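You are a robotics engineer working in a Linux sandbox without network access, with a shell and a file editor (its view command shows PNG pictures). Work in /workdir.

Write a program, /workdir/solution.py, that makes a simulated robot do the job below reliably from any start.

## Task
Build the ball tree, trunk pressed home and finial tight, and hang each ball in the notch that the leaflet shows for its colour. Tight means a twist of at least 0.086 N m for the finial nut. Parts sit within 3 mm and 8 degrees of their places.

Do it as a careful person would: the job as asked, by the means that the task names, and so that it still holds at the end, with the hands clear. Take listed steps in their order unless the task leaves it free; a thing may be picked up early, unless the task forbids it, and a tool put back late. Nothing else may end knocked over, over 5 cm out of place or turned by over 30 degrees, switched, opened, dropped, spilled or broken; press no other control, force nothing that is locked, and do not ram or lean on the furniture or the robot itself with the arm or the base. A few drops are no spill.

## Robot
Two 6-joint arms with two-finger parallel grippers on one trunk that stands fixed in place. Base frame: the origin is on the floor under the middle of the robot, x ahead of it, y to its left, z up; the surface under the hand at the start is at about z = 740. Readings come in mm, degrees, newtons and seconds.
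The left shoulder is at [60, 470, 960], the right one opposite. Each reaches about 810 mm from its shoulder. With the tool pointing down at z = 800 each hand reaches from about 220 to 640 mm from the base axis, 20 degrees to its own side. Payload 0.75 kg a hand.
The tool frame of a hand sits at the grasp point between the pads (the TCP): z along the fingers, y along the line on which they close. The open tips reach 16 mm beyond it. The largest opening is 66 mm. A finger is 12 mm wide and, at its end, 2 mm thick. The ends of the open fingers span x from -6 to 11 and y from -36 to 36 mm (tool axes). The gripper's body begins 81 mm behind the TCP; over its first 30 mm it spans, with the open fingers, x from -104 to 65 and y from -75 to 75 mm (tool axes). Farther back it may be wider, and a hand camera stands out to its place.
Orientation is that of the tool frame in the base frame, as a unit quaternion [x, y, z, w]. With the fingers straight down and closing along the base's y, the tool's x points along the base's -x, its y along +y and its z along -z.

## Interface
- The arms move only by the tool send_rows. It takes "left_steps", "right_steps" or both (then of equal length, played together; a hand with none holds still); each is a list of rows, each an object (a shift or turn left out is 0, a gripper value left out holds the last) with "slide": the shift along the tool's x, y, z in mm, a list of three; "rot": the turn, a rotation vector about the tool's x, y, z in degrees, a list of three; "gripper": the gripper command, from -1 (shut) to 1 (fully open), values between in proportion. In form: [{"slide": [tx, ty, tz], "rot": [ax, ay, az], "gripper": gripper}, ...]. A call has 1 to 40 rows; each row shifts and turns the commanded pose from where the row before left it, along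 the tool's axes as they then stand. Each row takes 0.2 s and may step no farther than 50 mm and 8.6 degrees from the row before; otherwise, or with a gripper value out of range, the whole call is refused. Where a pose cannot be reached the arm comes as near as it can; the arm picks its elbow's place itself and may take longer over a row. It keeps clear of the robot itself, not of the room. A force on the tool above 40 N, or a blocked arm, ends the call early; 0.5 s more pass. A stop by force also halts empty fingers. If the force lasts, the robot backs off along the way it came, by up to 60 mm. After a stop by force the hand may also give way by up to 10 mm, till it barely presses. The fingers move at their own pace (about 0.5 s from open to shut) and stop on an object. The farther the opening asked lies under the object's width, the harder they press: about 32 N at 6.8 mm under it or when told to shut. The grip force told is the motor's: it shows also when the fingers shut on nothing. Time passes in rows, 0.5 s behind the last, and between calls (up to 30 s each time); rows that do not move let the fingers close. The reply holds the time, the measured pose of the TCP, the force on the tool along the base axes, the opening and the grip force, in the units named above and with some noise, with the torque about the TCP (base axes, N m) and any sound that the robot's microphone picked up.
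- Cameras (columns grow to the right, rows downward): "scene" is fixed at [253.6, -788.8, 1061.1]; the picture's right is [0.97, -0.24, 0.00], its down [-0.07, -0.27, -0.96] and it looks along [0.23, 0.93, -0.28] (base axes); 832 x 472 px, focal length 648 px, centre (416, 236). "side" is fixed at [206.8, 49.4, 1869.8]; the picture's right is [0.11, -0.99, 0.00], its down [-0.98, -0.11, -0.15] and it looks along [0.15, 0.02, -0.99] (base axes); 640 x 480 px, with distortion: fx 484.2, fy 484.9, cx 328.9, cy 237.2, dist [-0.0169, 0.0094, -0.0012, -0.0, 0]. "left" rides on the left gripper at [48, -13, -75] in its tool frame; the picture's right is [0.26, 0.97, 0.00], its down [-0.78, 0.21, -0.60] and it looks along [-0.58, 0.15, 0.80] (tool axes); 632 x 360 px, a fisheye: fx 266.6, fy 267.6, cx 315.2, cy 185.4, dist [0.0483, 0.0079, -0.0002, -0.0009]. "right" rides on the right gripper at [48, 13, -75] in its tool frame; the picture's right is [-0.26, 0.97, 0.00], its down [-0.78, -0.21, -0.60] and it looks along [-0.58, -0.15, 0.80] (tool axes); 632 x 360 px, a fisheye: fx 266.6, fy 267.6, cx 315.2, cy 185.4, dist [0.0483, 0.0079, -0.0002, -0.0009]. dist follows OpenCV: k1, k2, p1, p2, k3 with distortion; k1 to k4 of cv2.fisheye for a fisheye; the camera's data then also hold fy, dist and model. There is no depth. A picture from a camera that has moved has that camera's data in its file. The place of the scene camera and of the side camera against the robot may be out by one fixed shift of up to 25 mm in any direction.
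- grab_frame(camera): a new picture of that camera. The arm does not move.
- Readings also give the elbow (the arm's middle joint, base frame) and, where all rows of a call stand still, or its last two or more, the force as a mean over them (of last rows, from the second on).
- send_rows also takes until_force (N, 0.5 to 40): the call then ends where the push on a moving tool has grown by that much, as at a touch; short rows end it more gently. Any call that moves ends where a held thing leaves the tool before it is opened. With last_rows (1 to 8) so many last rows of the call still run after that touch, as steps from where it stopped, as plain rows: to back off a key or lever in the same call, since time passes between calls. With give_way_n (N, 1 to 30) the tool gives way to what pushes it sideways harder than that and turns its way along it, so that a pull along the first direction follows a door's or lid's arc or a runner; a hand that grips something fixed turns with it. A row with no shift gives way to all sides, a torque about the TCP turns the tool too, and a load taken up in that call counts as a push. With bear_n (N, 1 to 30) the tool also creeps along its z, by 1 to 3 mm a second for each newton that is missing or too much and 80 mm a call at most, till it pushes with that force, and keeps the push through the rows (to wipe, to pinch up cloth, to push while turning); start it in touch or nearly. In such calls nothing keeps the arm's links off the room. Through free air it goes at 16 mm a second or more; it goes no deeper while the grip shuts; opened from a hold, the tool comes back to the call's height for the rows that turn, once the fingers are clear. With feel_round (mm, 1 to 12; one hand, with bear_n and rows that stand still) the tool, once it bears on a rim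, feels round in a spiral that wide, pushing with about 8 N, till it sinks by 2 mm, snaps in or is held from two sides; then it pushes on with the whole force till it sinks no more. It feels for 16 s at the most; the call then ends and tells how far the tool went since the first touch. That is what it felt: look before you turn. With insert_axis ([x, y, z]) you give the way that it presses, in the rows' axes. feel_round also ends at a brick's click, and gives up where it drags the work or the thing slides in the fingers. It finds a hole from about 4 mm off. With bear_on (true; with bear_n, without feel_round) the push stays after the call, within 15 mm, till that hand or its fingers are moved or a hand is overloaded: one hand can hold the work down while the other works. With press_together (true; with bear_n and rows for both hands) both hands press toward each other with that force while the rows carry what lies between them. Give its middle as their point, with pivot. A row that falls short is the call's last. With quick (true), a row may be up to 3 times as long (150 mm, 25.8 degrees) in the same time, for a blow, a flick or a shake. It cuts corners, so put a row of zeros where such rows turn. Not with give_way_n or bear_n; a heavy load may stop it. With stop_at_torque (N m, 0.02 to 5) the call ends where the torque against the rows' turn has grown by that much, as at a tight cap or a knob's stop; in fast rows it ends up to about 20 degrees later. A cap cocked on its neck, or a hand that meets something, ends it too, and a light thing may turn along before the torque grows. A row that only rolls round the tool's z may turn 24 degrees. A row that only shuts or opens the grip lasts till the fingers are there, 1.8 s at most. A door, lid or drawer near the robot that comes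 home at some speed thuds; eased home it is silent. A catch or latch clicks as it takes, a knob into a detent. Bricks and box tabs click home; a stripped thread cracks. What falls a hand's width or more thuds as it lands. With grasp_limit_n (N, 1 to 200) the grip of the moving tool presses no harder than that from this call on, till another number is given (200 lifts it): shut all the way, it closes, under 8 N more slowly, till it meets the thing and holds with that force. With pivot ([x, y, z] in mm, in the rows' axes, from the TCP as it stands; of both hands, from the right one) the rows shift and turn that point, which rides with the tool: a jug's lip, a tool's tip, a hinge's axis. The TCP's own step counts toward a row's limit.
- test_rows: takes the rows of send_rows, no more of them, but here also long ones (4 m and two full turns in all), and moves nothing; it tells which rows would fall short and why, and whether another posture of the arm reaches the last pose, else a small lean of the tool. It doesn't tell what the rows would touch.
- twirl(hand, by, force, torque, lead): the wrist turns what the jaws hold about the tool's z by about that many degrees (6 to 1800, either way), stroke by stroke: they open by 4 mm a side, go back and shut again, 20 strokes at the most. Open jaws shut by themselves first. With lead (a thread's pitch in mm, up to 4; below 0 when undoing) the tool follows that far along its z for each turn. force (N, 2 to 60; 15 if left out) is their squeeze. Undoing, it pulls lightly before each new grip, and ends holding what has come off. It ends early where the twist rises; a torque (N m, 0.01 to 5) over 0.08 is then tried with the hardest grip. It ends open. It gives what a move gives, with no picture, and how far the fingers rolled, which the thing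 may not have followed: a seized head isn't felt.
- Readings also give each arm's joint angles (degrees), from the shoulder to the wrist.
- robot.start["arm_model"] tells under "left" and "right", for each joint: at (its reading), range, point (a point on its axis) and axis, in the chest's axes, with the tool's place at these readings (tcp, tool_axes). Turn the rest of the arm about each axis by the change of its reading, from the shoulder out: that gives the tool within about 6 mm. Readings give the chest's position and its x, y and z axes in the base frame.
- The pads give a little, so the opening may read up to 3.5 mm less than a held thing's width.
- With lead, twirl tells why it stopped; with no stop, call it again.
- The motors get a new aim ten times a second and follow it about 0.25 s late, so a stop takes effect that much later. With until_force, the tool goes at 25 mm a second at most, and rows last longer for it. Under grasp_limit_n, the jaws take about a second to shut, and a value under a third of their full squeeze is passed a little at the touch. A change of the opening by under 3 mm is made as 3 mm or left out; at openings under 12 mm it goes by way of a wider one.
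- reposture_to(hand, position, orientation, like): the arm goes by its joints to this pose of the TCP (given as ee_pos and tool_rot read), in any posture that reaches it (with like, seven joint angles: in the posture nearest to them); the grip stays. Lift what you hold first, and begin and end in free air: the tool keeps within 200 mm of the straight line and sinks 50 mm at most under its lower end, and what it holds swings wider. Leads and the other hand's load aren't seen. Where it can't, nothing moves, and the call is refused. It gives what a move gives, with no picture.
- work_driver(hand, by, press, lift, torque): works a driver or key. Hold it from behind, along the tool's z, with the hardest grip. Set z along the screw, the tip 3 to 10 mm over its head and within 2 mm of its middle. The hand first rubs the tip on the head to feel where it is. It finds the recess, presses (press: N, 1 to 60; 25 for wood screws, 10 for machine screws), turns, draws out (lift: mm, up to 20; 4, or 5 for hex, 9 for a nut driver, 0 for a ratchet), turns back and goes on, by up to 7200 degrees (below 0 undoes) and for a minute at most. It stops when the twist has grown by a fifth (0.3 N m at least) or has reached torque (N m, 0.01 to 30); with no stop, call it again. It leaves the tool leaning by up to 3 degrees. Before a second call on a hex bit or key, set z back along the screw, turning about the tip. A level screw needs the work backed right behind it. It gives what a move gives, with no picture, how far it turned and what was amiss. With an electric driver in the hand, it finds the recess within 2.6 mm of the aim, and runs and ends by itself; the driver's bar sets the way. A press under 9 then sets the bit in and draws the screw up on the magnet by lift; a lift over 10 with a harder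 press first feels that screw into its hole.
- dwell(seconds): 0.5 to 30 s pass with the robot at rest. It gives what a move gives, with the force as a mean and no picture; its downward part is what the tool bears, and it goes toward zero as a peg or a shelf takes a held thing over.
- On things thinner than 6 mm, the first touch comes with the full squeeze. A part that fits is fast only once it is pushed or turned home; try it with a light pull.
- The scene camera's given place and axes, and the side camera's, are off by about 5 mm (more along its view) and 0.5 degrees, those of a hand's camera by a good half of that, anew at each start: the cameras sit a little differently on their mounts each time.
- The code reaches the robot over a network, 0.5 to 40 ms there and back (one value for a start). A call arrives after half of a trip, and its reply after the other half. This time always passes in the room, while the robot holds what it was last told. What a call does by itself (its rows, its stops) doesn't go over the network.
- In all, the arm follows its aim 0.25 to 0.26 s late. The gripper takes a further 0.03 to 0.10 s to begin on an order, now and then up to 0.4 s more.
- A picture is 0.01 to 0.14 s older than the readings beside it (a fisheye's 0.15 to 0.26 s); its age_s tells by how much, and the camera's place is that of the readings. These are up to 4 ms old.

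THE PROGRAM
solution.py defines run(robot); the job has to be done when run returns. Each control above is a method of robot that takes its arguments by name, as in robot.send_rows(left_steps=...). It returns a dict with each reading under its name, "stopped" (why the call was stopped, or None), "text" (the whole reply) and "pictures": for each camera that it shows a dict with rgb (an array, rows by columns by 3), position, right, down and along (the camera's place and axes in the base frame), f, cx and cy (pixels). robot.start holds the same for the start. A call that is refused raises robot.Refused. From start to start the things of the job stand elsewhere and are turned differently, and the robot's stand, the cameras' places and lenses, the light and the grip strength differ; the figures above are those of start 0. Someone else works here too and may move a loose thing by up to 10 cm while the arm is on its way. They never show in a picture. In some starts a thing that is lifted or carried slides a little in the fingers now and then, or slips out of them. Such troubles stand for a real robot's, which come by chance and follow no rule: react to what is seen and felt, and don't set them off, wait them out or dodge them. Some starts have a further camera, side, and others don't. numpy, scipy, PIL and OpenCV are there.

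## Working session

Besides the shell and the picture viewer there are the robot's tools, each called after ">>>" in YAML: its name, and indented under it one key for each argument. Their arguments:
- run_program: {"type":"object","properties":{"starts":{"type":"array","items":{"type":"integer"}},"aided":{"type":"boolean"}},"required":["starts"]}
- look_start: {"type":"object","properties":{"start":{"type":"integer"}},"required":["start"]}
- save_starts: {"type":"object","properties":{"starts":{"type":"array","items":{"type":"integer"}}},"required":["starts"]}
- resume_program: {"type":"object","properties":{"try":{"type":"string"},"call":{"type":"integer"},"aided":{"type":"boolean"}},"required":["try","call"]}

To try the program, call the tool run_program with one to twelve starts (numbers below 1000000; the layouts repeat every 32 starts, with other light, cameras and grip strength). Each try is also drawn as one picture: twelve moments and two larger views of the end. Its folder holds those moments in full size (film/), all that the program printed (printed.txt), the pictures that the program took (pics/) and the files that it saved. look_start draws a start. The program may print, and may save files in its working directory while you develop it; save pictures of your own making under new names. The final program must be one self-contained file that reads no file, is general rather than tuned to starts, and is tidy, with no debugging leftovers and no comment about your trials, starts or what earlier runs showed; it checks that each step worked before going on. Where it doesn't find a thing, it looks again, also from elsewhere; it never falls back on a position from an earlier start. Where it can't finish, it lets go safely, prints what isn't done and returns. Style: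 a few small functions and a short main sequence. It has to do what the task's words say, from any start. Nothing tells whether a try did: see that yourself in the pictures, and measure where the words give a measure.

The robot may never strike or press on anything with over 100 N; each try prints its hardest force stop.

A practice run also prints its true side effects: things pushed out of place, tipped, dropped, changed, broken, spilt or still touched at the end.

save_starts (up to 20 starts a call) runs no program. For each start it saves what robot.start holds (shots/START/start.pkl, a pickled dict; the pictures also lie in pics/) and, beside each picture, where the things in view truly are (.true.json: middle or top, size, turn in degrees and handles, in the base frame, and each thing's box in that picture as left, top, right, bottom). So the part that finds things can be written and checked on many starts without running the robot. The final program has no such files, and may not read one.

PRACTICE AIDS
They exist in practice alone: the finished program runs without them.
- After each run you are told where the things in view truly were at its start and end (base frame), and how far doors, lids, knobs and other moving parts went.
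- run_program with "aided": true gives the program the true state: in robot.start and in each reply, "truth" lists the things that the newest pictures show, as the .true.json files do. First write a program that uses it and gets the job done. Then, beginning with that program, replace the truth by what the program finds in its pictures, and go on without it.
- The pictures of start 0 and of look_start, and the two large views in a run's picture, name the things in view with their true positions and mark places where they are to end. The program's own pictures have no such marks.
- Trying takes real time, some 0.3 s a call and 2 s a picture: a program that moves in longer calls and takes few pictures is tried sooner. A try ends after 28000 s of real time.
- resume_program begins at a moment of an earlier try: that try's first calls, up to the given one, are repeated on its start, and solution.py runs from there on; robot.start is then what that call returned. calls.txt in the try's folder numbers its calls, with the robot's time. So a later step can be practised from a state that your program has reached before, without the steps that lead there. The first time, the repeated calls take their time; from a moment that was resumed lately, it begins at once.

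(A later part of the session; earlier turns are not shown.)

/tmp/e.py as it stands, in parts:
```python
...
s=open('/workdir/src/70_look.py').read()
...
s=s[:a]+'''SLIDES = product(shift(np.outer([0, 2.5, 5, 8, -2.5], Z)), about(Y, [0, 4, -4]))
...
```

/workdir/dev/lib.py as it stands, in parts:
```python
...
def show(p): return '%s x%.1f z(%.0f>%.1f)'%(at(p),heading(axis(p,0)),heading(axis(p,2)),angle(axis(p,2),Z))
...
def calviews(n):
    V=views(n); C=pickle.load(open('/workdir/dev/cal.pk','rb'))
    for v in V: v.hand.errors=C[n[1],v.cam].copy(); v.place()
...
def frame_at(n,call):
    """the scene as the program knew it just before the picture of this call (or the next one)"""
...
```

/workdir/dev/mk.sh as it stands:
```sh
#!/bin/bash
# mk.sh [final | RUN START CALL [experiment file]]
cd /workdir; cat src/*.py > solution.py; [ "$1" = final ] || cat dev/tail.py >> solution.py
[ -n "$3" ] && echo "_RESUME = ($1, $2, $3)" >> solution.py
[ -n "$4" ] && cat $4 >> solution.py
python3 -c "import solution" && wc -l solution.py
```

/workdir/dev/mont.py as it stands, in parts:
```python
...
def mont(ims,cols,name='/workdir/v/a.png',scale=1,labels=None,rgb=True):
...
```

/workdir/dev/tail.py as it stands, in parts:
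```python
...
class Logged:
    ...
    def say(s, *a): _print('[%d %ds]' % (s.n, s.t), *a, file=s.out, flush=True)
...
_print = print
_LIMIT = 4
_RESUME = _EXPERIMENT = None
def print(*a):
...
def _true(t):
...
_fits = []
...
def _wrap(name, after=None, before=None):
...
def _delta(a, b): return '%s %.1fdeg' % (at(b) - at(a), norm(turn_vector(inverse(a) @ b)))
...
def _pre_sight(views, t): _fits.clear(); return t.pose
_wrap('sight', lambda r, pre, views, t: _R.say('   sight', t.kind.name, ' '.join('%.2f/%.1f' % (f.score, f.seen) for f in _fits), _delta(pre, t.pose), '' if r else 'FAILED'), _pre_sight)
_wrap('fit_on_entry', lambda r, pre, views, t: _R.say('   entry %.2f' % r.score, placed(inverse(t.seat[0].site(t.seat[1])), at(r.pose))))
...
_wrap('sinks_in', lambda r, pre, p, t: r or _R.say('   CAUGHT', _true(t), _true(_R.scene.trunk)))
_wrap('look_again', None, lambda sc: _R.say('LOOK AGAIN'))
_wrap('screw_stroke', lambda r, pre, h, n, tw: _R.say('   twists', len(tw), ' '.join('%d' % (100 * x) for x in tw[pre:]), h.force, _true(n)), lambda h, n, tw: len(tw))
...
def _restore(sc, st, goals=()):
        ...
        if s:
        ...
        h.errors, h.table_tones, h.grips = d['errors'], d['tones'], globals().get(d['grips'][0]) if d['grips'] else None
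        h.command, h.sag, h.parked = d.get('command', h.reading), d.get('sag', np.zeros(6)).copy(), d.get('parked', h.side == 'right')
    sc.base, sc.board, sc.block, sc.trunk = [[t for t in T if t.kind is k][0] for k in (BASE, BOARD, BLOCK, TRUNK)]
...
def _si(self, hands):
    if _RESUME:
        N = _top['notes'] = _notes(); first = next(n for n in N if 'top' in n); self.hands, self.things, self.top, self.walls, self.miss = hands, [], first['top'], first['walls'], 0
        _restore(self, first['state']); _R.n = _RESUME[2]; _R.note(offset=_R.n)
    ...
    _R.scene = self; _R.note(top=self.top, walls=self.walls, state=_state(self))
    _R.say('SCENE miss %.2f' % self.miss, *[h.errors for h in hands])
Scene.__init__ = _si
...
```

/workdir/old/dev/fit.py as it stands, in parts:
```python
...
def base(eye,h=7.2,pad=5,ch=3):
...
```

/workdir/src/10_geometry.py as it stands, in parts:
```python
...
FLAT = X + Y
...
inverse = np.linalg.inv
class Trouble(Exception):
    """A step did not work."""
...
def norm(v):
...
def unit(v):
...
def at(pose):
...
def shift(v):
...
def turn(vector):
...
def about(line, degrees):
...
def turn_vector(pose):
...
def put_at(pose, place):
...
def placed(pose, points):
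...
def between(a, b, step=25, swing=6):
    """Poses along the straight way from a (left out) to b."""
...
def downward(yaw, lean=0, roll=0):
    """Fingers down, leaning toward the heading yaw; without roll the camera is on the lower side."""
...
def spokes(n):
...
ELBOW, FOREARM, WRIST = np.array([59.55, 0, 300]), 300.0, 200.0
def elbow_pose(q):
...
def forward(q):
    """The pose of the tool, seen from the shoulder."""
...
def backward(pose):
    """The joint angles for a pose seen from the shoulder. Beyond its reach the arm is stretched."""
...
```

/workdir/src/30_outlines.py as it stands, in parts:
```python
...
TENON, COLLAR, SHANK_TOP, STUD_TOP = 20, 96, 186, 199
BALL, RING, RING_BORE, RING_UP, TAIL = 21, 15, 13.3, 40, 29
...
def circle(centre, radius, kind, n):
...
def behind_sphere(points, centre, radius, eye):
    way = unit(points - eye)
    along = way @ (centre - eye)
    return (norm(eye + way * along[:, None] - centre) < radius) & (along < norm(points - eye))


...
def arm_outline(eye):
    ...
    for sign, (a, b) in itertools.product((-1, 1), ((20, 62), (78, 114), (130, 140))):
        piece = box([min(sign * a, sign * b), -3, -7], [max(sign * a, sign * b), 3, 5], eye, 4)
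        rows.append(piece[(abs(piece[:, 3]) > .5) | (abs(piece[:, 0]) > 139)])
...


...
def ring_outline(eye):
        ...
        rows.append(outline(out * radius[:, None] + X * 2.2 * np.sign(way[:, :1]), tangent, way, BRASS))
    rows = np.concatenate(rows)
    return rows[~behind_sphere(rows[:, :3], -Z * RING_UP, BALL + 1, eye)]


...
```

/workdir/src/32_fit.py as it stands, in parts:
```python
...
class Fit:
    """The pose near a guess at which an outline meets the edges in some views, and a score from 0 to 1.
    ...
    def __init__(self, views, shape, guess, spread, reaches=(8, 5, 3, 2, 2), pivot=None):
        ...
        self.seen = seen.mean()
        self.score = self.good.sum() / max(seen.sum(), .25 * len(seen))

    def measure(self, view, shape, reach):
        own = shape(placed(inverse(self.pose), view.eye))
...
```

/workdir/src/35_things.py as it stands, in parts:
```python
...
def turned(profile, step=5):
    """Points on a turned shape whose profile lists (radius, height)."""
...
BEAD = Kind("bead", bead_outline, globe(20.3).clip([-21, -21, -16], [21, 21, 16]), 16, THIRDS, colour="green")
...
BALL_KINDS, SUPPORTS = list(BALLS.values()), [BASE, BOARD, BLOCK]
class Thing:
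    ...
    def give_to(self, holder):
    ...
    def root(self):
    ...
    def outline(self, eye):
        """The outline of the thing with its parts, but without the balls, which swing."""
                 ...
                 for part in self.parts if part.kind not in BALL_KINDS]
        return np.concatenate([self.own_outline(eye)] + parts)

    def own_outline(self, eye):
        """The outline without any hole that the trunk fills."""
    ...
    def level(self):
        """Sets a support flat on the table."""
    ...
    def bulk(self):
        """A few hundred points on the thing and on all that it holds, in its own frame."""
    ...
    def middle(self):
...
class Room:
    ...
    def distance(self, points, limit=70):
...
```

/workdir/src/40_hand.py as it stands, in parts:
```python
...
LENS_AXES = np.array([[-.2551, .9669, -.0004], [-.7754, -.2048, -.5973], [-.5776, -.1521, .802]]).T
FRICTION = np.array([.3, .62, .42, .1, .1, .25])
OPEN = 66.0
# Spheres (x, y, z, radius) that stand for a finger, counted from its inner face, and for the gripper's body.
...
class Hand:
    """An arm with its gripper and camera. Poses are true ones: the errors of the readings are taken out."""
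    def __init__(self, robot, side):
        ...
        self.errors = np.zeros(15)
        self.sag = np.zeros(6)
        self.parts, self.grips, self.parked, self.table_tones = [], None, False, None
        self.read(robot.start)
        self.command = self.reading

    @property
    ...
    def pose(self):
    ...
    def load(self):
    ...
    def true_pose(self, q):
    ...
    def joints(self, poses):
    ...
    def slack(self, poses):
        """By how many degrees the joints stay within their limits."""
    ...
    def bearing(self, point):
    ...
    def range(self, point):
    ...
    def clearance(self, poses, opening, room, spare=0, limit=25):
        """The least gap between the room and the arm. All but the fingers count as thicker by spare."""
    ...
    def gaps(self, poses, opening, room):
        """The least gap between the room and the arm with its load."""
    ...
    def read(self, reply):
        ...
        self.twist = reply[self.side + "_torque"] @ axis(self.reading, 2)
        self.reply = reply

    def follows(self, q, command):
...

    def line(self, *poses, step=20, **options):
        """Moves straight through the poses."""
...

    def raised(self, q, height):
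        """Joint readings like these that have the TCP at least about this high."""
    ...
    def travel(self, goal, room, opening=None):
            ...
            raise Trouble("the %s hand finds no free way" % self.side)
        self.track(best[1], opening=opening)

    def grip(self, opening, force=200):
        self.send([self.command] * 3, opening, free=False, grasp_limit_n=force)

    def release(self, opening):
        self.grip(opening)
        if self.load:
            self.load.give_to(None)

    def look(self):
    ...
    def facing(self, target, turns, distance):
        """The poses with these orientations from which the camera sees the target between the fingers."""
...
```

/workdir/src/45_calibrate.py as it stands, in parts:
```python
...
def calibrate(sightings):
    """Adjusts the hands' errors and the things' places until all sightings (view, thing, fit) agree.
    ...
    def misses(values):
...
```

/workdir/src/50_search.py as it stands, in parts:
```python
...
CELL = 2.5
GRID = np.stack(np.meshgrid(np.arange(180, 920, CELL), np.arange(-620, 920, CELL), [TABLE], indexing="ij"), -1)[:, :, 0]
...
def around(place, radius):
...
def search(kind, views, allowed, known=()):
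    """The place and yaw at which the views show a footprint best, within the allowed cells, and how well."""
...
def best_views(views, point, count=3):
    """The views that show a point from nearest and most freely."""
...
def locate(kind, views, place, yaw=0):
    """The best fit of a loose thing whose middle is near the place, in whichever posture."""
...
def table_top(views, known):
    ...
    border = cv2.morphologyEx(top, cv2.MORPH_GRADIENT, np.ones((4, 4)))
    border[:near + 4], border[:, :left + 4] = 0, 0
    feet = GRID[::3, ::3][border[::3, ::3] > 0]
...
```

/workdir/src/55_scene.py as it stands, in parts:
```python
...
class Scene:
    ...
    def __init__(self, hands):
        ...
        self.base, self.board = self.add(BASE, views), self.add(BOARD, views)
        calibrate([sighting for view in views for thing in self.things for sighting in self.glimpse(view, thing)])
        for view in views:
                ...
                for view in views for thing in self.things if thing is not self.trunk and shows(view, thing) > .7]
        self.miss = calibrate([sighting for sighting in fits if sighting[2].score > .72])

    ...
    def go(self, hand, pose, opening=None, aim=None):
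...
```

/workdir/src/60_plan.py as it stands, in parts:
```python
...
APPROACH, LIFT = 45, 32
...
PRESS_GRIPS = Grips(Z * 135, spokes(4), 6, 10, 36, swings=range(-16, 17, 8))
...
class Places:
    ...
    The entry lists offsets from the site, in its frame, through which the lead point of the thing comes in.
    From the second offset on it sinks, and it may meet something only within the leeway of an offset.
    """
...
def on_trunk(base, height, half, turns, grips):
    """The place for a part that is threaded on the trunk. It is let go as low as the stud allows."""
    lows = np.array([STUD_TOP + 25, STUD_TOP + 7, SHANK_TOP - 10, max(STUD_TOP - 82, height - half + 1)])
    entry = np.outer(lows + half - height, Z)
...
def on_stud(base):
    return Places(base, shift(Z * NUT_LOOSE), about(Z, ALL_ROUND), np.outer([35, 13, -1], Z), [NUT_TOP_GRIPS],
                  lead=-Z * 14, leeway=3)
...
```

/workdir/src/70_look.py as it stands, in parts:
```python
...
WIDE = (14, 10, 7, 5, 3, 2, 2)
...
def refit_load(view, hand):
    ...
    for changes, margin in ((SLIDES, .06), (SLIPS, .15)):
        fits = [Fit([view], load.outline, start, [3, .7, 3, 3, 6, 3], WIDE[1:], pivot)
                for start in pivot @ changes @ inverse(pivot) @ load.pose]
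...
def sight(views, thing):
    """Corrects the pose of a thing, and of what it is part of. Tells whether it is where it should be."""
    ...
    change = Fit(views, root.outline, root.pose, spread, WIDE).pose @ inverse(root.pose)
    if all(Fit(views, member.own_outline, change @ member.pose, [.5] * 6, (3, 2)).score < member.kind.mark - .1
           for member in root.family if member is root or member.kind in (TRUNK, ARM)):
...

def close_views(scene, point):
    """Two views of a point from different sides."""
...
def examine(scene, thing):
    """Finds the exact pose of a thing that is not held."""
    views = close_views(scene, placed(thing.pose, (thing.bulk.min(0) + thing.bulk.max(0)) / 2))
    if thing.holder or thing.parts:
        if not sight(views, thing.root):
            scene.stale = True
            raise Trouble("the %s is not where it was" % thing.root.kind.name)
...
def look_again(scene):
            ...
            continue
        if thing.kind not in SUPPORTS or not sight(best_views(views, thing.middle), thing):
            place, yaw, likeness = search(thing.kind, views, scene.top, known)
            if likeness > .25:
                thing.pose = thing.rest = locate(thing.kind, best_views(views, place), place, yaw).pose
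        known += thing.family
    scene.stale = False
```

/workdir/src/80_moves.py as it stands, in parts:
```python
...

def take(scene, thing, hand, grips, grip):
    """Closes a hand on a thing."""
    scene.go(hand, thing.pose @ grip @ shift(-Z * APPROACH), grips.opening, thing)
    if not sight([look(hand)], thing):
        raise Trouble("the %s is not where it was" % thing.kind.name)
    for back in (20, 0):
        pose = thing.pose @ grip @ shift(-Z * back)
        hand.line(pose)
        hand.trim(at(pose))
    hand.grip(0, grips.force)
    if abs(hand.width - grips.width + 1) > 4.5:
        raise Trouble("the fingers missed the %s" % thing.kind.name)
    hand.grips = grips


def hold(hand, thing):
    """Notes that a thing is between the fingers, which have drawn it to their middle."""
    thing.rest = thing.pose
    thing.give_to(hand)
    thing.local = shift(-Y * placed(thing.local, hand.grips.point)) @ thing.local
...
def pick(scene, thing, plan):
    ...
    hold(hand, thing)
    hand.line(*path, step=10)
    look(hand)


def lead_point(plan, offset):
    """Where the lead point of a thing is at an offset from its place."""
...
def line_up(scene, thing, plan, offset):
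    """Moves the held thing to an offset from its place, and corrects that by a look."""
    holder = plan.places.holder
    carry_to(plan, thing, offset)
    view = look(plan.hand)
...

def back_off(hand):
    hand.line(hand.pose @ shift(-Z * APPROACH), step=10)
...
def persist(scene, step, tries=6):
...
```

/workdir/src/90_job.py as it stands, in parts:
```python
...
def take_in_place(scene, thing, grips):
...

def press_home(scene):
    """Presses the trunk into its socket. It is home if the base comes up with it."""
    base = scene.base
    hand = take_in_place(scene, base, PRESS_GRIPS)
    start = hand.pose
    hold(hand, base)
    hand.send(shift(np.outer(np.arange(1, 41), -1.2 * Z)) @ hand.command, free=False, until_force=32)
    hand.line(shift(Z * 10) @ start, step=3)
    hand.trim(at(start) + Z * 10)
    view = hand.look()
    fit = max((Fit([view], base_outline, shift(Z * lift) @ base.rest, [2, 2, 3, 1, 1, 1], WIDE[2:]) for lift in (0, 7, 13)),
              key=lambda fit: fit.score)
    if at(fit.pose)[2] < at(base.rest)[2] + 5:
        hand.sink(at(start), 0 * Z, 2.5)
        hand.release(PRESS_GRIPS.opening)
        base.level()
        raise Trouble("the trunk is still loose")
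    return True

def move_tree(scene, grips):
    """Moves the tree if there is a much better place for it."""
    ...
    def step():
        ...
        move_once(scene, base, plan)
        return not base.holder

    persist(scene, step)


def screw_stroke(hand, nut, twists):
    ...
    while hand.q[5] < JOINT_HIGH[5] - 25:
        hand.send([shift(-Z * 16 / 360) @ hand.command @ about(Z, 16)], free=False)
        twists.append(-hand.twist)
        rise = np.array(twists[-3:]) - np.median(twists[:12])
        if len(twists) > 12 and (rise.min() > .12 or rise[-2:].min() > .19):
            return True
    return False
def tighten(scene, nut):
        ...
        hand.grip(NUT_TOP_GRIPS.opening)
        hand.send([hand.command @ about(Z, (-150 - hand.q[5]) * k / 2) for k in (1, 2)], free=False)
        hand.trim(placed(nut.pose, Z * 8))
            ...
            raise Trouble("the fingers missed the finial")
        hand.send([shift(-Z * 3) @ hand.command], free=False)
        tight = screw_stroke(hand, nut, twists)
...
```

```bash
cd /workdir; cp -r src /tmp/src031; cat > /tmp/e1.py <<'E'
import sys,re; sys.path.insert(0,'/workdir/dev')
from edit import sub
def cut(f,a,b,new):
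    p='/workdir/src/'+f; s=open(p).read(); i=s.index(a); j=s.index(b,i) if b else len(s); open(p,'w').write(s[:i]+new+s[j:])
def rep(f,a,b):
    p='/workdir/src/'+f; s=open(p).read(); assert s.count(a)==1,(f,a,s.count(a)); open(p,'w').write(s.replace(a,b))
E
cp /tmp/e1.py dev/ed.py; cat > /tmp/e2.py <<'E'
import sys; sys.path.insert(0,'/workdir/dev')
from ed import *
open('/workdir/src/10_geometry.py','a').write('''

def energy(q):
    """A measure of how high the arm's weight is."""
    tool = forward(q)
    return (2.15 * at(elbow_pose(q)) + 1.9 * placed(tool, -Z * WRIST) + .35 * at(tool))[..., 2] / 300


def softness(q):
    """By how many degrees each joint sags from its aim, and by how many friction may hold it back."""
    pull = (energy(q) - energy(q + np.eye(6))) / np.radians(1)
    return pull * [0, .27, .17, 3, 2.7, 0], abs(pull) * [0, .085, .1, 0, 0, 0] + [.28, .33, .24, .08, .08, .35]


def comes_to_rest(q, command):
    """Where joints at q come to rest under a commanded pose."""
    aim = backward(command)
    sag, friction = softness(aim)
    return np.clip(q, aim + sag - friction, aim + sag + friction)
''')
H='40_hand.py'
rep(H,'FRICTION = np.array([.3, .62, .42, .1, .1, .25])\n','')
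rep(H,'''        self.sag = np.zeros(6)
        self.parts, self.grips, self.parked, self.table_tones = [], None, False, None
        self.read(robot.start)
        self.command = self.reading
''','''        self.parts, self.grips, self.parked, self.snapped, self.table_tones = [], None, False, False, None
        self.read(robot.start)
        self.sent, self.bias = forward(self.q - softness(self.q)[0]), np.eye(4)

    @property
    def command(self):
        """The commanded pose: the sum of all rows sent, corrected by what the readings have shown."""
        return self.bias @ self.sent
''')
cut(H,'        self.reply = reply\n','    def line(','''        self.snapped |= "snap" in (reply.get("heard") or "")

    def play(self, rows, **options):
        try:
            reply = self.robot.send_rows(**{self.side + "_steps": rows}, **options)
        except self.robot.Refused as refusal:
            raise Trouble("a move was refused: %s" % refusal)
        self.read(reply)
        if reply["stopped"]:
            self.sent, self.bias = self.reading, np.eye(4)
            raise Trouble("the %s hand was stopped" % self.side)
        for row in rows:
            self.sent = self.sent @ shift(row["slide"]) @ turn(row["rot"])

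    def send(self, commands, opening=None, learn=True, **options):
        """Sends commanded poses as rows. The bias takes up half of what the arm then misses them by."""
        poses, expected = [self.command], self.q
        for command in commands:
            poses += list(between(poses[-1], command, 48, 8.3))
            expected = comes_to_rest(expected, command)
        steps = inverse(poses[:-1]) @ poses[1:]
        rows = [{"slide": at(step).tolist(), "rot": turn_vector(step).tolist()} for step in steps]
        if opening is not None:
            rows[0]["gripper"] = float(np.clip(2 * opening / OPEN - 1, -1, 1))
        for i in range(0, len(rows), 40):
            self.play(rows[i:i + 40], **options)
        if learn:
            aim = backward(self.command)
            self.bias = forward(aim + .5 * np.clip(self.q - expected, -1.5, 1.5)) @ inverse(forward(aim)) @ self.bias

    def track(self, path, opening=None):
        """Follows joint readings, each commanded ahead by the friction that will hold it back."""
        q, way, commands = self.q, np.zeros(6), []
        for i, goal in enumerate(path):
            ahead = path[min(i + 2, len(path) - 1)] - q
            way = np.where(abs(ahead) > .12, np.sign(ahead), way)
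            sag, friction = softness(goal)
            commands.append(forward(goal - sag + way * friction))
            q = goal
        self.send(commands + commands[-1:], opening)

''')
cut(H,'    def line(','    def raised(','''    def line(self, *poses, step=20):
        """Moves straight through the poses."""
        path = np.concatenate([between(a, b, step) for a, b in zip((self.pose,) + poses, poses)])
        if self.slack(path).min() < -3:
            raise Trouble("the %s hand cannot reach there" % self.side)
        self.track(self.joints(path))

    def nudge(self, goal, point=0 * Z):
        """Moves a point of the tool toward a goal near by, by a shift alone, which is finer than a turn."""
        command = self.command
        for _ in range(30):
            miss = goal - placed(self.true_pose(comes_to_rest(self.q, command)), point)
            if norm(miss) > .05:
                command = shift(.6 * miss) @ command
        self.send(between(self.command, command, 4))

    def trim(self, goal, point=0 * Z):
        for _ in range(4):
            if norm(placed(self.pose, point) - goal) > 1:
                self.nudge(goal, point)

    def ease(self, bias):
        """Stops pressing on what the tool has touched since it had this bias."""
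        self.bias = bias
        self.nudge(at(self.pose))

    def creep(self, start, goal, pace, point=0 * Z):
        """Steps a point of the tool along a line, to its end or until it is stuck. Returns the length that is left."""
        back, bias = unit(start - goal), self.bias
        left = [(placed(self.pose, point) - goal) @ back]
        while left[-1] > .7:
            if len(left) > 4 and left[-5] - left[-1] < 1.5:
                self.ease(bias)
                break
            self.nudge(goal + back * max(left[-1] - pace, 0), point)
            left.append((placed(self.pose, point) - goal) @ back)
        return left[-1]

''')
rep(H,'self.track(best[1], opening=opening)','self.track(best[1], opening)')
rep(H,'opening, free=False, grasp_limit_n=force','opening, learn=False, grasp_limit_n=force')
rep(H,'''        self.grip(opening)
        if self.load:
            self.load.give_to(None)
''','''        """Opens the fingers, only a little at first, so that a load settles between them."""
        if self.load:
            self.grip(self.width + 5)
            self.load.give_to(None)
        self.grip(opening)
''')

O='30_outlines.py'
rep(O,'''    way = unit(points - eye)
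    along = way @ (centre - eye)
    return (norm(eye + way * along[:, None] - centre) < radius) & (along < norm(points - eye))
''','''    way = unit(points - eye)
    along = np.minimum(way @ (centre - eye), norm(points - eye))
    return norm(eye + way * along[:, None] - centre) < radius
''')
rep(O,'3, 5], eye, 4)','3, 5], eye, (b - a) / 9)')
rep(O,'''    rows = np.concatenate(rows)
    return rows[~behind_sphere(rows[:, :3], -Z * RING_UP, BALL + 1, eye)]''','''    rows = np.concatenate(rows)
    return rows[~behind_sphere(rows[:, :3], -Z * RING_UP, BALL + 1, eye)]''')
T='35_things.py'
rep(T,'''        return np.concatenate([self.own_outline(eye)] + parts)
''','''        rows = np.concatenate([self.own_outline(eye)] + parts)
        for part in self.parts:
            if part.kind is BEAD:
                rows = rows[~behind_sphere(rows[:, :3], at(part.local), 19, eye)]
        return rows
''')
rep('32_fit.py','''        self.score = self.good.sum() / max(seen.sum(), .25 * len(seen))
''','''        self.score = self.good.sum() / max(seen.sum(), .25 * len(seen))
        self.match = self.good.sum() / max(seen.sum(), min(.25 * len(seen), 20))
''')

L='70_look.py'
rep(L,'[3, .7, 3, 3, 6, 3], WIDE[1:], pivot)','[3, .7, 3, 2, 6, 1], WIDE[1:], pivot)')
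rep(L,'(3, 2)).score < member.kind.mark - .1','(3, 2)).match < member.kind.mark - .1')
rep(L,'def close_views(','''def find_again(views, support, allowed):
    """Finds a support that may have been shifted within the allowed cells, or turned. Tells whether it did."""
    support.level()
    place, yaw, _ = search(support.kind, views, allowed)
    place = at(locate(support.kind, views, place, yaw).pose)
    swings = np.arange(-90, 90, 6)
    starts = np.r_[[support.pose], put_at(about(Z, swings) @ support.pose, place)]
    fits = [Fit(views, support.outline, start, [3, 3, 2, .3, .3, 3], WIDE[1:6]) for start in starts]
    best = fits[np.argmax([fit.score for fit in fits] - np.r_[0, .03 + abs(swings) / 2000])]
    before, support.pose = support.pose, best.pose
    if sight(views, support):
        return True
    support.pose = before
    return False


def close_views(''')
rep(L,'''    if thing.holder or thing.parts:
        if not sight(views, thing.root):
''','''    if thing.root.kind in SUPPORTS and thing.root.parts:
        if not find_again(views, thing.root, around(thing.root.middle, 130)):
''')
rep(L,'''        if thing.kind not in SUPPORTS or not sight(best_views(views, thing.middle), thing):
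            place, yaw, likeness = search(thing.kind, views, scene.top, known)
            if likeness > .25:
                thing.pose = thing.rest = locate(thing.kind, best_views(views, place), place, yaw).pose
''','''        allowed = scene.top & around(thing.middle, 200 if thing.kind in SUPPORTS else 2000)
        place, yaw, likeness = search(thing.kind, views, allowed, known)
        if thing.kind in SUPPORTS:
            find_again(best_views(views, place), thing, around(place, 20))
        elif likeness > .25:
            thing.pose = thing.rest = locate(thing.kind, best_views(views, place), place, yaw).pose
''')

M='80_moves.py'
cut(M,'def take(','def hold(','''def take(scene, thing, hand, grips, grip):
    """Closes a hand on a thing. The fingers come in with the opening that leaves them most room."""
    way, room = grip @ shift(np.outer([APPROACH, 20, 0], -Z)), scene.room(aim=thing)
    opening = max(np.linspace(grips.opening, OPEN, 4), key=lambda wide: hand.clearance(thing.pose @ way, wide, room).min())
    scene.go(hand, thing.pose @ way[0], opening, thing)
    if not sight([look(hand)], thing):
        raise Trouble("the %s is not where it was" % thing.kind.name)
    start, _, end = thing.pose @ way
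    hand.line(start)
    if hand.creep(at(start), at(end), 9) > 5:
        raise Trouble("the fingers do not get round the %s" % thing.kind.name)
    hand.trim(at(end))
    hand.grip(0, grips.force)
    if abs(hand.width - grips.width + 1) > 4.5:
        raise Trouble("the fingers missed the %s" % thing.kind.name)
    hand.grips = grips


''')
rep(M,'''    hand.line(*path, step=10)
''','''    hand.line(*path, step=10)
    hand.trim(at(path[-1]))
''')
cut(M,'def lead_point(','def back_off(','''def lead_points(plan):
    """The points through which the lead point of a thing comes in."""
    return placed(plan.places.site(plan.site) @ shift(plan.places.entry) @ plan.turn, plan.places.lead)


def entry_pose(plan, thing):
    """The pose of the tool when the held thing is at the start of the entry."""
    return plan.places.site(plan.site) @ shift(plan.places.entry[0]) @ plan.turn @ inverse(thing.local)


def peeks(scene, hand, pose):
    """Views from both sides of a pose, past the load."""
    poses, views = pose @ shift(np.outer([-38, 38], Y)), []
    free = (hand.slack(poses) > 1) & (hand.gaps(poses, hand.width, scene.room()) > 10)
    for stand in poses[free] if free.any() else [pose]:
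        hand.line(stand)
        views.append(look(hand))
    return views


def aimed(scene, thing, plan, aside):
    """The plan, set right by what is seen close to the entry, and then set aside."""
    holder, site = plan.places.holder, plan.places.site(plan.site)
    if not holder:
        look(plan.hand)
        return plan._replace(turn=aside @ plan.turn)
    views = peeks(scene, plan.hand, entry_pose(plan, thing))
    if not sight(views, holder):
        scene.stale = True
        raise Trouble("the %s is not where it was" % holder.kind.name)
    site, mouth = plan.places.site(plan.site), lead_points(plan)[1]

    def near_mouth(eye):
        rows = holder.outline(eye)
        return rows[norm(placed(holder.pose, rows[:, :3]) - mouth) < 65]

    change = Fit(views, near_mouth, holder.pose, [1.5, 1.5, .7, .1, .1, 4], WIDE[3:], shift(mouth)).pose @ inverse(holder.pose)
    return plan._replace(turn=inverse(site) @ change @ site @ aside @ plan.turn)


def goes_in(plan, thing):
    """Takes the held thing along the entry. Tells whether it got through; if not, it has been taken back out."""
    hand, points, lead = plan.hand, lead_points(plan), placed(thing.local, plan.places.lead)
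    hand.line(entry_pose(plan, thing))
    hand.trim(points[0], lead)
    bias = hand.bias
    for k, pace in zip(range(1, len(points)), (6, 2.5, 9)):
        if hand.creep(points[k - 1], points[k], pace, lead) > plan.places.leeway:
            for k in range(k, 0, -1):
                hand.creep(points[k], points[k - 1], 9, lead)
            return False
    hand.ease(bias)
    return True


ASIDES = np.r_[[np.eye(4)] * 2, shift(spokes(4)), about(Z, [4, -4]), shift(2 * spokes(8)[1::2])]


def put(scene, thing, plan):
    """Lets go of the held thing at its place. If it is caught on the way in, it is tried a little aside."""
    hand = plan.hand
    scene.go(hand, entry_pose(plan, thing))
    for aside in ASIDES:
        attempt = aimed(scene, thing, plan, aside)
        if goes_in(attempt, thing):
            hand.release(plan.grips.opening)
            thing.pose = thing.rest = plan.places.site(plan.site) @ attempt.turn
            return back_off(hand)
    raise Trouble("the %s does not go in" % thing.kind.name)


''')
rep(M,'''    holder, site = plan.places.holder, plan.places.site(plan.site)
    if not holder:''','''    holder = plan.places.holder
    if not holder:''')
rep('60_plan.py','[STUD_TOP + 25, STUD_TOP + 7,','[STUD_TOP + 20, STUD_TOP + 5,')
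rep('60_plan.py','''    From the second offset on it sinks, and it may meet something only within the leeway of an offset.''','''    It may meet something only within the leeway of an offset.''')
rep('60_plan.py','np.outer([35, 13, -1], Z)','np.outer([28, 11, -1], Z)')

J='90_job.py'
cut(J,'def press_home(','def move_tree(','''def press_home(scene):
    """Presses the trunk plumb into its socket until it is heard to snap in, and a little more."""
    hand = take_in_place(scene, scene.base, PRESS_GRIPS)
    start, bias, home = at(hand.pose), hand.bias, 0
    for _ in range(40):
        if home < 3 and hand.force[2] < 33:
            hand.nudge(start * FLAT + (at(hand.pose) - 5) * Z)
            home += any(each.snapped for each in scene.hands)
    hand.ease(bias)
    hand.release(PRESS_GRIPS.opening)
    back_off(hand)
    if not home:
        raise Trouble("the trunk does not snap home")
    return True


''')
rep(J,'''        return not base.holder

    persist(scene, step)
''','''        return not base.holder and (examine(scene, base) or True)

    persist(scene, step)
''')
rep(J,'''about(Z, 16)], free=False)
        twists.append(-hand.twist)
        rise = np.array(twists[-3:]) - np.median(twists[:12])
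        if len(twists) > 12 and (rise.min() > .12 or rise[-2:].min() > .19):
''','''about(Z, 16)], learn=False)
        twists.append(-hand.twist)
        if len(twists) > 12 and np.mean(twists[-2:]) > np.median(twists[:-2]) + .135:
''')
rep(J,'for k in (1, 2)], free=False)','for k in (1, 2)], learn=False)')
rep(J,'@ hand.command], free=False)','@ hand.command], learn=False)')
rep('55_scene.py','self.miss = calibrate(','calibrate(')
E
python3 /tmp/e2.py; grep -n "free=\|\.sink\|\.sag\|\.reply\|follows" src/*.py dev/tail.py dev/dry2.py dev/lib.py | cut -c1-140; cat src/45_calibrate.py
```

```text
dev/tail.py:36:                hands=[dict(errors=h.errors.copy(), tones=h.table_tones, command=h.command, sag=h.sag.copy(), parked=h.parked
dev/tail.py:71:_sink = Hand.sink
dev/tail.py:74:Hand.sink = _sk
dev/tail.py:94:        h.command, h.sag, h.parked = d.get('command', h.reading), d.get('sag', np.zeros(6)).copy(), d.get('parked', h.side ==


# ---------------------------------------------------------------- the errors of the readings

ERROR_SPREAD = np.r_[1, 1, 1, 3, 3, 3, [3] * 3, [3] * 3, [.3] * 3]


def fingertip_sighting(view):
    view = copy.copy(view)
    view.hidden = 0 * view.hidden
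    return view, None, Fit([view], fingertips_outline, view.tool, [3, 3, 3, .3, .3, .3], (16, 12, 8, 5, 3, 2, 2))


def calibrate(sightings):
    """Adjusts the hands' errors and the things' places until all sightings (view, thing, fit) agree.

    Returns the typical miss in pixels.
    """
    views = list(dict.fromkeys(view for view, _, _ in sightings))
    hands = list(dict.fromkeys(view.hand for view in views))
    guesses = {thing: thing.pose for _, thing, _ in sightings if thing}
    sightings = sightings + [fingertip_sighting(next(v for v in views if v.hand is hand)) for hand in hands]
    edges = [[part[fit.good > .5][::2] for part in fit.edges] for _, _, fit in sightings]

    def misses(values):
        errors, moves = np.split(values, [15 * len(hands)])
        for hand, part in zip(hands, errors.reshape(-1, 15)):
            hand.errors = part * ERROR_SPREAD
        for thing, (x, y, z, yaw) in zip(guesses, moves.reshape(-1, 4)):
            level = thing.kind.level + z * (8 if thing.kind in BALL_KINDS else .2)
            middle = placed(guesses[thing], thing.kind.middle) * FLAT + [30 * x, 30 * y, TABLE + level]
            thing.pose = thing.kind.posed(middle, about(Z, 10 * yaw) @ put_at(guesses[thing], 0 * Z))
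        for view in views + [view for view, thing, _ in sightings if not thing]:
            view.place()
        return [((view.project(placed(thing.pose if thing else view.tool, points)) - found) * normal).sum(1)
                / np.sqrt(len(points) + 1) for (view, thing, _), (points, normal, found) in zip(sightings, edges)]

    start = np.concatenate([hand.errors / ERROR_SPREAD for hand in hands] + [np.zeros(4 * len(guesses))])
    solved = least_squares(lambda v: np.r_[5 * np.concatenate(misses(v)), v], start, loss="soft_l1", max_nfev=12).x
    return np.median([norm(miss) for miss in misses(solved)])
```

```bash
cd /workdir; cat > /tmp/e3.py <<'E'
import sys; sys.path.insert(0,'/workdir/dev')
from ed import *
rep('45_calibrate.py','''agree.

    Returns the typical miss in pixels.
    """''','''agree."""''')
rep('45_calibrate.py','''    solved = least_squares(lambda v: np.r_[5 * np.concatenate(misses(v)), v], start, loss="soft_l1", max_nfev=12).x
    return np.median([norm(miss) for miss in misses(solved)])''','''    misses(least_squares(lambda v: np.r_[5 * np.concatenate(misses(v)), v], start, loss="soft_l1", max_nfev=12).x)''')
T='../dev/tail.py'
rep(T,'command=h.command, sag=h.sag.copy(),','sent=h.sent, bias=h.bias, snapped=h.snapped,')
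rep(T,"h.command, h.sag, h.parked = d.get('command', h.reading), d.get('sag', np.zeros(6)).copy(), d.get('parked', h.side == 'right')","h.sent, h.bias, h.snapped, h.parked = d.get('sent', d.get('command')), d.get('bias', np.eye(4)), d.get('snapped', False), d['parked']")
cut(T,'_sink = Hand.sink',"_wrap('look_again'",'''_creep = Hand.creep
def _sk(self, start, goal, pace, point=0 * Z):
    n = _R.n; r = _creep(self, start, goal, pace, point); _R.say('   creep', placed(self.pose, point) - goal, 'n%d' % (_R.n - n), self.force, 'STUCK' if r > .7 else ''); return r
Hand.creep = _sk
_wrap('goes_in', lambda r, pre, p, t: r or _R.say('   CAUGHT', _true(t), _true(_R.scene.trunk)))
def _aim(r, pre, sc, t, p, aside):
    if p.places.holder: _R.say('   aimed %.2f/%d' % (_fits[-1].score, _fits[-1].good.sum()), lead_points(r)[1] - lead_points(p._replace(turn=aside @ p.turn))[1], 'yaw%.1f' % turn_vector(r.turn @ inverse(aside @ p.turn))[2])
_wrap('aimed', _aim)
_wrap('find_again', lambda r, pre, v, t, a: _R.say('   found' if r else '   NOT FOUND', t.kind.name, _delta(pre, t.pose), _true(t)), lambda v, t, a: t.pose)
''')
rep(T,"'%.2f/%.1f' % (f.score, f.seen)","'%.2f/%.1f' % (f.match, f.seen)")
rep(T,"self.walls, self.miss = hands, [], first['top'], first['walls'], 0","self.walls = hands, [], first['top'], first['walls']")
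rep(T,"_R.say('SCENE miss %.2f' % self.miss,","_R.say('SCENE',")
E
python3 /tmp/e3.py; dev/mk.sh; cat > /tmp/t1.py <<'E'
import sys,time; sys.path.insert(0,'/workdir/dev')
from lib import *
sc,v=frame_at((31,0),1190)
sc.base.give_to(None); sc.base.pose=shift([450,400,768])
hand=sc.hands[1]; room=sc.room(); t=[t for t in sc.things if t.kind.name=='red ball' and t.middle[1]<-300][0]
target=placed(t.pose,(t.bulk.min(0)+t.bulk.max(0))/2); print(target, show(t.pose), room.distance(target[None]))
print(sorted((int(norm(o.middle-target)),o.kind.name) for o in sc.things)[:5], cKDTree(sc.walls).query(target), sc.walls[cKDTree(sc.walls).query(target)[1]])
turns = downward(hand.bearing(target) + np.arange(0, 360, 20), (0, 15, 30, 45), (0, 60, -60))
poses = np.concatenate([hand.facing(target, turns, distance) for distance in (175, 215, 270)])
ok=hand.slack(poses)>3; cl=hand.clearance(poses[ok],OPEN,room); print(len(poses),ok.sum(),(cl>22).sum())
print(GRID[sc.top].min(0),GRID[sc.top].max(0))
im=np.dstack([sc.top*120]*3).astype(np.uint8)
for p in sc.walls[sc.walls[:,2]<745]: cv2.circle(im,tuple(((p-GRID[0,0])[1::-1]/CELL).astype(int).tolist()),1,(255,0,0))
for o in sc.things:
    for p in o.points: cv2.circle(im,tuple(((p-GRID[0,0])[1::-1]/CELL).astype(int).tolist()),0,(0,255,0))
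mont([im],1)
E
python3 /tmp/t1.py
```

```text
1985 solution.py
[ 352.8 -314.   761.2] [ 349.4 -339.7  757.6] x-8.8 z(-97>97.6) [-0.8]
[(13, 'red ball'), (98, 'cream ball'), (236, 'board'), (259, 'red ball'), (314, 'blue ball')] (48.159033527345144, 1069) [ 308.5 -312.5  780. ]
648 555 13
[ 285. -425.  740.] [917.5 737.5 740. ]
```

View /workdir/v/a.png

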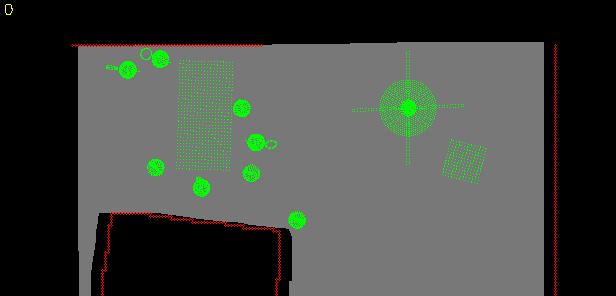

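```bash
cd /workdir; sed -i 's/border\[:near + 4\], border\[:, :left + 4\] = 0, 0/border[:near + 20], border[:, :left + 20] = 0, 0/' src/50_search.py; grep -n "border\[" src/50_search.py; sed -i 's/^_LIMIT = 4/_LIMIT = 6/' dev/tail.py; dev/mk.sh
```

```text
133:    border[:near + 20], border[:, :left + 20] = 0, 0
134:    feet = GRID[::3, ::3][border[::3, ::3] > 0]
1985 solution.py
```

>>> run_program:
  starts: [4,18,27,9]
  aided: true

```text
start 4: the program ran to its end; ended at 3257 s after 2141 calls; force stops 0; side effects: none; picture: runs/032_start4/film.png
truly, at the start (base frame, mm): tree base middle [509.0, 309.0, 754.0], turned -49.0 degrees; notched arm middle [487.0, 457.0, 747.0], turned -2.0 degrees; green bead middle [293.0, 377.0, 756.0], turned 79.0 degrees; red ball middle [405.0, 101.0, 782.0], turned -171.0 degrees; red ball middle [481.0, 123.0, 782.0], turned -135.0 degrees; cream ball middle [625.0, -36.0, 759.0], turned 89.0 degrees; cream ball middle [360.0, -141.0, 782.0], turned -32.0 degrees; notched arm middle [516.0, 507.0, 747.0], turned 2.0 degrees; green bead middle [374.0, 739.0, 756.0], turned -16.0 degrees; blue ball middle [538.0, -118.0, 782.0], turned -157.0 degrees; blue ball middle [564.0, 158.0, 782.0], turned 103.0 degrees; yellow ball middle [464.0, -114.0, 782.0], turned -57.0 degrees; yellow ball middle [386.0, -46.0, 791.0], turned 0.0 degrees; tree trunk middle [453.0, 606.0, 856.0], turned -116.0 degrees; finial nut middle [319.0, 586.0, 753.0], turned 2.0 degrees; ball board middle [420.0, -10.0, 750.0], turned -90.0 degrees
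truly, at the end (base frame, mm): tree base middle [285.0, 258.0, 754.0], turned -76.0 degrees; notched arm middle [285.0, 258.0, 871.0], turned 9.0 degrees; green bead middle [285.0, 258.0, 894.0], turned 98.0 degrees; red ball middle [319.0, 26.0, 791.0], turned 180.0 degrees; red ball middle [355.0, 268.0, 833.0], turned 8.0 degrees; cream ball middle [625.0, -36.0, 759.0], turned 89.0 degrees; cream ball middle [360.0, -141.0, 782.0], turned -32.0 degrees; notched arm middle [285.0, 258.0, 917.0], turned -78.0 degrees; green bead middle [286.0, 258.0, 940.0], turned -81.0 degrees; blue ball middle [538.0, -118.0, 782.0], turned -157.0 degrees; blue ball middle [564.0, 158.0, 782.0], turned 103.0 degrees; yellow ball middle [464.0, -114.0, 782.0], turned -57.0 degrees; yellow ball middle [386.0, -46.0, 791.0], turned 0.0 degrees; tree trunk middle [285.0, 258.0, 858.0], turned -166.0 degrees; finial nut middle [285.0, 258.0, 973.0], turned -160.0 degrees; ball board middle [420.0, -10.0, 750.0], turned -90.0 degrees
Trouble: the red ball is not where it was.
Trouble: the red ball is not where it was.
Trouble: the red ball is not where it was.
Trouble: the red ball is not where it was.
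Not done: no way to go on was found.

start 18: the program ran to its end; ended at 3173 s after 2100 calls; force stops 0; side effects: none; picture: runs/032_start18/film.png
truly, at the start (base frame, mm): tree base middle [537.0, 295.0, 754.0], turned 140.0 degrees; notched arm middle [405.0, 450.0, 747.0], turned -5.0 degrees; green bead middle [315.0, 764.0, 756.0], turned 73.0 degrees; red ball middle [441.0, -116.0, 782.0], turned 179.0 degrees; red ball middle [633.0, -135.0, 782.0], turned 36.0 degrees; cream ball middle [457.0, -50.0, 790.0], turned -72.0 degrees; cream ball middle [303.0, -144.0, 782.0], turned 135.0 degrees; notched arm middle [482.0, 508.0, 747.0], turned 0.0 degrees; green bead middle [311.0, 338.0, 756.0], turned 140.0 degrees; blue ball middle [298.0, 189.0, 782.0], turned -108.0 degrees; blue ball middle [464.0, 132.0, 782.0], turned -22.0 degrees; yellow ball middle [650.0, 125.0, 782.0], turned -109.0 degrees; yellow ball middle [385.0, 259.0, 782.0], turned -43.0 degrees; tree trunk middle [463.0, 637.0, 856.0], turned -92.0 degrees; finial nut middle [310.0, 577.0, 753.0], turned -18.0 degrees; ball board middle [420.0, -10.0, 750.0], turned -90.0 degrees
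truly, at the end (base frame, mm): tree base middle [543.0, 435.0, 754.0], turned -121.0 degrees; notched arm middle [544.0, 435.0, 871.0], turned 57.0 degrees; green bead middle [544.0, 435.0, 940.0], turned 54.0 degrees; red ball middle [506.0, 375.0, 833.0], turned -123.0 degrees; red ball middle [583.0, 493.0, 833.0], turned -123.0 degrees; cream ball middle [477.0, 334.0, 833.0], turned 57.0 degrees; cream ball middle [611.0, 537.0, 833.0], turned -135.0 degrees; notched arm middle [544.0, 435.0, 917.0], turned -37.0 degrees; green bead middle [544.0, 435.0, 894.0], turned -125.0 degrees; blue ball middle [598.0, 391.0, 879.0], turned -42.0 degrees; blue ball middle [489.0, 479.0, 879.0], turned -37.0 degrees; yellow ball middle [641.0, 363.0, 879.0], turned -39.0 degrees; yellow ball middle [449.0, 509.0, 879.0], turned -38.0 degrees; tree trunk middle [543.0, 435.0, 858.0], turned -33.0 degrees; finial nut middle [543.0, 435.0, 973.0], turned -154.0 degrees; trunk block middle [463.0, 637.0, 753.0], turned -92.0 degrees
Trouble: the blue ball is not where it was.
Trouble: the arm is not where it was.
Trouble: the cream ball is not where it was.
Trouble: the cream ball is not where it was.
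Trouble: the cream ball is not where it was.
The tree is built and all balls hang.

start 27: the program ran to its end; ended at 2175 s after 1489 calls; force stops 0; side effects: none; picture: runs/032_start27/film.png
truly, at the start (base frame, mm): tree base middle [532.0, 188.0, 754.0], turned 11.0 degrees; notched arm middle [359.0, 349.0, 747.0], turned 172.0 degrees; green bead middle [329.0, 553.0, 756.0], turned 158.0 degrees; red ball middle [343.0, 220.0, 782.0], turned 70.0 degrees; red ball middle [285.0, -169.0, 782.0], turned 18.0 degrees; cream ball middle [266.0, 46.0, 782.0], turned 121.0 degrees; cream ball middle [541.0, 17.0, 782.0], turned 2.0 degrees; notched arm middle [431.0, 435.0, 747.0], turned 5.0 degrees; green bead middle [253.0, 516.0, 756.0], turned 82.0 degrees; blue ball middle [480.0, -208.0, 782.0], turned 157.0 degrees; blue ball middle [391.0, -145.0, 782.0], turned -99.0 degrees; yellow ball middle [587.0, -106.0, 757.0], turned 168.0 degrees; yellow ball middle [295.0, 133.0, 782.0], turned 7.0 degrees; tree trunk middle [494.0, 541.0, 856.0], turned -71.0 degrees; finial nut middle [304.0, 620.0, 753.0], turned 135.0 degrees; ball board middle [370.0, -60.0, 750.0], turned -90.0 degrees
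truly, at the end (base frame, mm): tree base middle [512.0, 379.0, 754.0], turned 44.0 degrees; notched arm middle [512.0, 379.0, 871.0], turned -137.0 degrees; green bead middle [512.0, 379.0, 940.0], turned 132.0 degrees; red ball middle [460.0, 334.0, 833.0], turned 42.0 degrees; red ball middle [562.0, 428.0, 833.0], turned 40.0 degrees; cream ball middle [601.0, 461.0, 833.0], turned -138.0 degrees; cream ball middle [421.0, 298.0, 833.0], turned 40.0 degrees; notched arm middle [512.0, 379.0, 917.0], turned -48.0 degrees; green bead middle [512.0, 379.0, 894.0], turned 42.0 degrees; blue ball middle [557.0, 326.0, 879.0], turned -48.0 degrees; blue ball middle [463.0, 430.0, 879.0], turned -47.0 degrees; yellow ball middle [595.0, 289.0, 879.0], turned -48.0 degrees; yellow ball middle [430.0, 468.0, 879.0], turned 132.0 degrees; tree trunk middle [512.0, 379.0, 858.0], turned -47.0 degrees; finial nut middle [512.0, 379.0, 973.0], turned 62.0 degrees; trunk block middle [493.0, 541.0, 753.0], turned -71.0 degrees
The tree is built and all balls hang.

start 9: the program ran to its end; ended at 2412 s after 1514 calls; force stops 0; side effects: none; picture: runs/032_start9/film.png
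truly, at the start (base frame, mm): tree base middle [488.0, 136.0, 754.0], turned 25.0 degrees; notched arm middle [291.0, 173.0, 747.0], turned -97.0 degrees; green bead middle [351.0, 449.0, 756.0], turned -167.0 degrees; red ball middle [358.0, -244.0, 761.0], turned -113.0 degrees; red ball middle [567.0, -77.0, 782.0], turned 77.0 degrees; cream ball middle [403.0, -48.0, 782.0], turned -128.0 degrees; cream ball middle [332.0, -265.0, 782.0], turned -175.0 degrees; notched arm middle [417.0, 362.0, 747.0], turned 4.0 degrees; green bead middle [255.0, 476.0, 756.0], turned -101.0 degrees; blue ball middle [248.0, -299.0, 782.0], turned -104.0 degrees; blue ball middle [475.0, -8.0, 782.0], turned -14.0 degrees; yellow ball middle [318.0, -42.0, 782.0], turned 68.0 degrees; yellow ball middle [557.0, -263.0, 782.0], turned -168.0 degrees; tree trunk middle [462.0, 467.0, 856.0], turned -119.0 degrees; finial nut middle [337.0, 548.0, 753.0], turned -29.0 degrees; ball board middle [370.0, -160.0, 750.0], turned -90.0 degrees
truly, at the end (base frame, mm): tree base middle [403.0, 237.0, 754.0], turned 25.0 degrees; notched arm middle [402.0, 237.0, 871.0], turned -157.0 degrees; green bead middle [402.0, 237.0, 894.0], turned 113.0 degrees; red ball middle [338.0, 212.0, 833.0], turned 21.0 degrees; red ball middle [466.0, 266.0, 833.0], turned -157.0 degrees; cream ball middle [403.0, -48.0, 782.0], turned -128.0 degrees; cream ball middle [283.0, -273.0, 763.0], turned -134.0 degrees; notched arm middle [402.0, 237.0, 917.0], turned -67.0 degrees; green bead middle [402.0, 237.0, 940.0], turned -157.0 degrees; blue ball middle [210.0, -328.0, 763.0], turned -74.0 degrees; blue ball middle [375.0, 301.0, 879.0], turned -70.0 degrees; yellow ball middle [318.0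, -42.0, 782.0], turned 68.0 degrees; yellow ball middle [557.0, -263.0, 782.0], turned -168.0 degrees; tree trunk middle [403.0, 237.0, 858.0], turned -156.0 degrees; finial nut middle [403.0, 237.0, 973.0], turned -154.0 degrees; ball board middle [370.0, -160.0, 750.0], turned -90.0 degrees
Trouble: the fingers missed the blue ball.
Trouble: the blue ball is not where it was.
Trouble: the blue ball is not where it was.
Trouble: the blue ball is not where it was.
Trouble: the blue ball is not where it was.
Trouble: the blue ball is not where it was.
```

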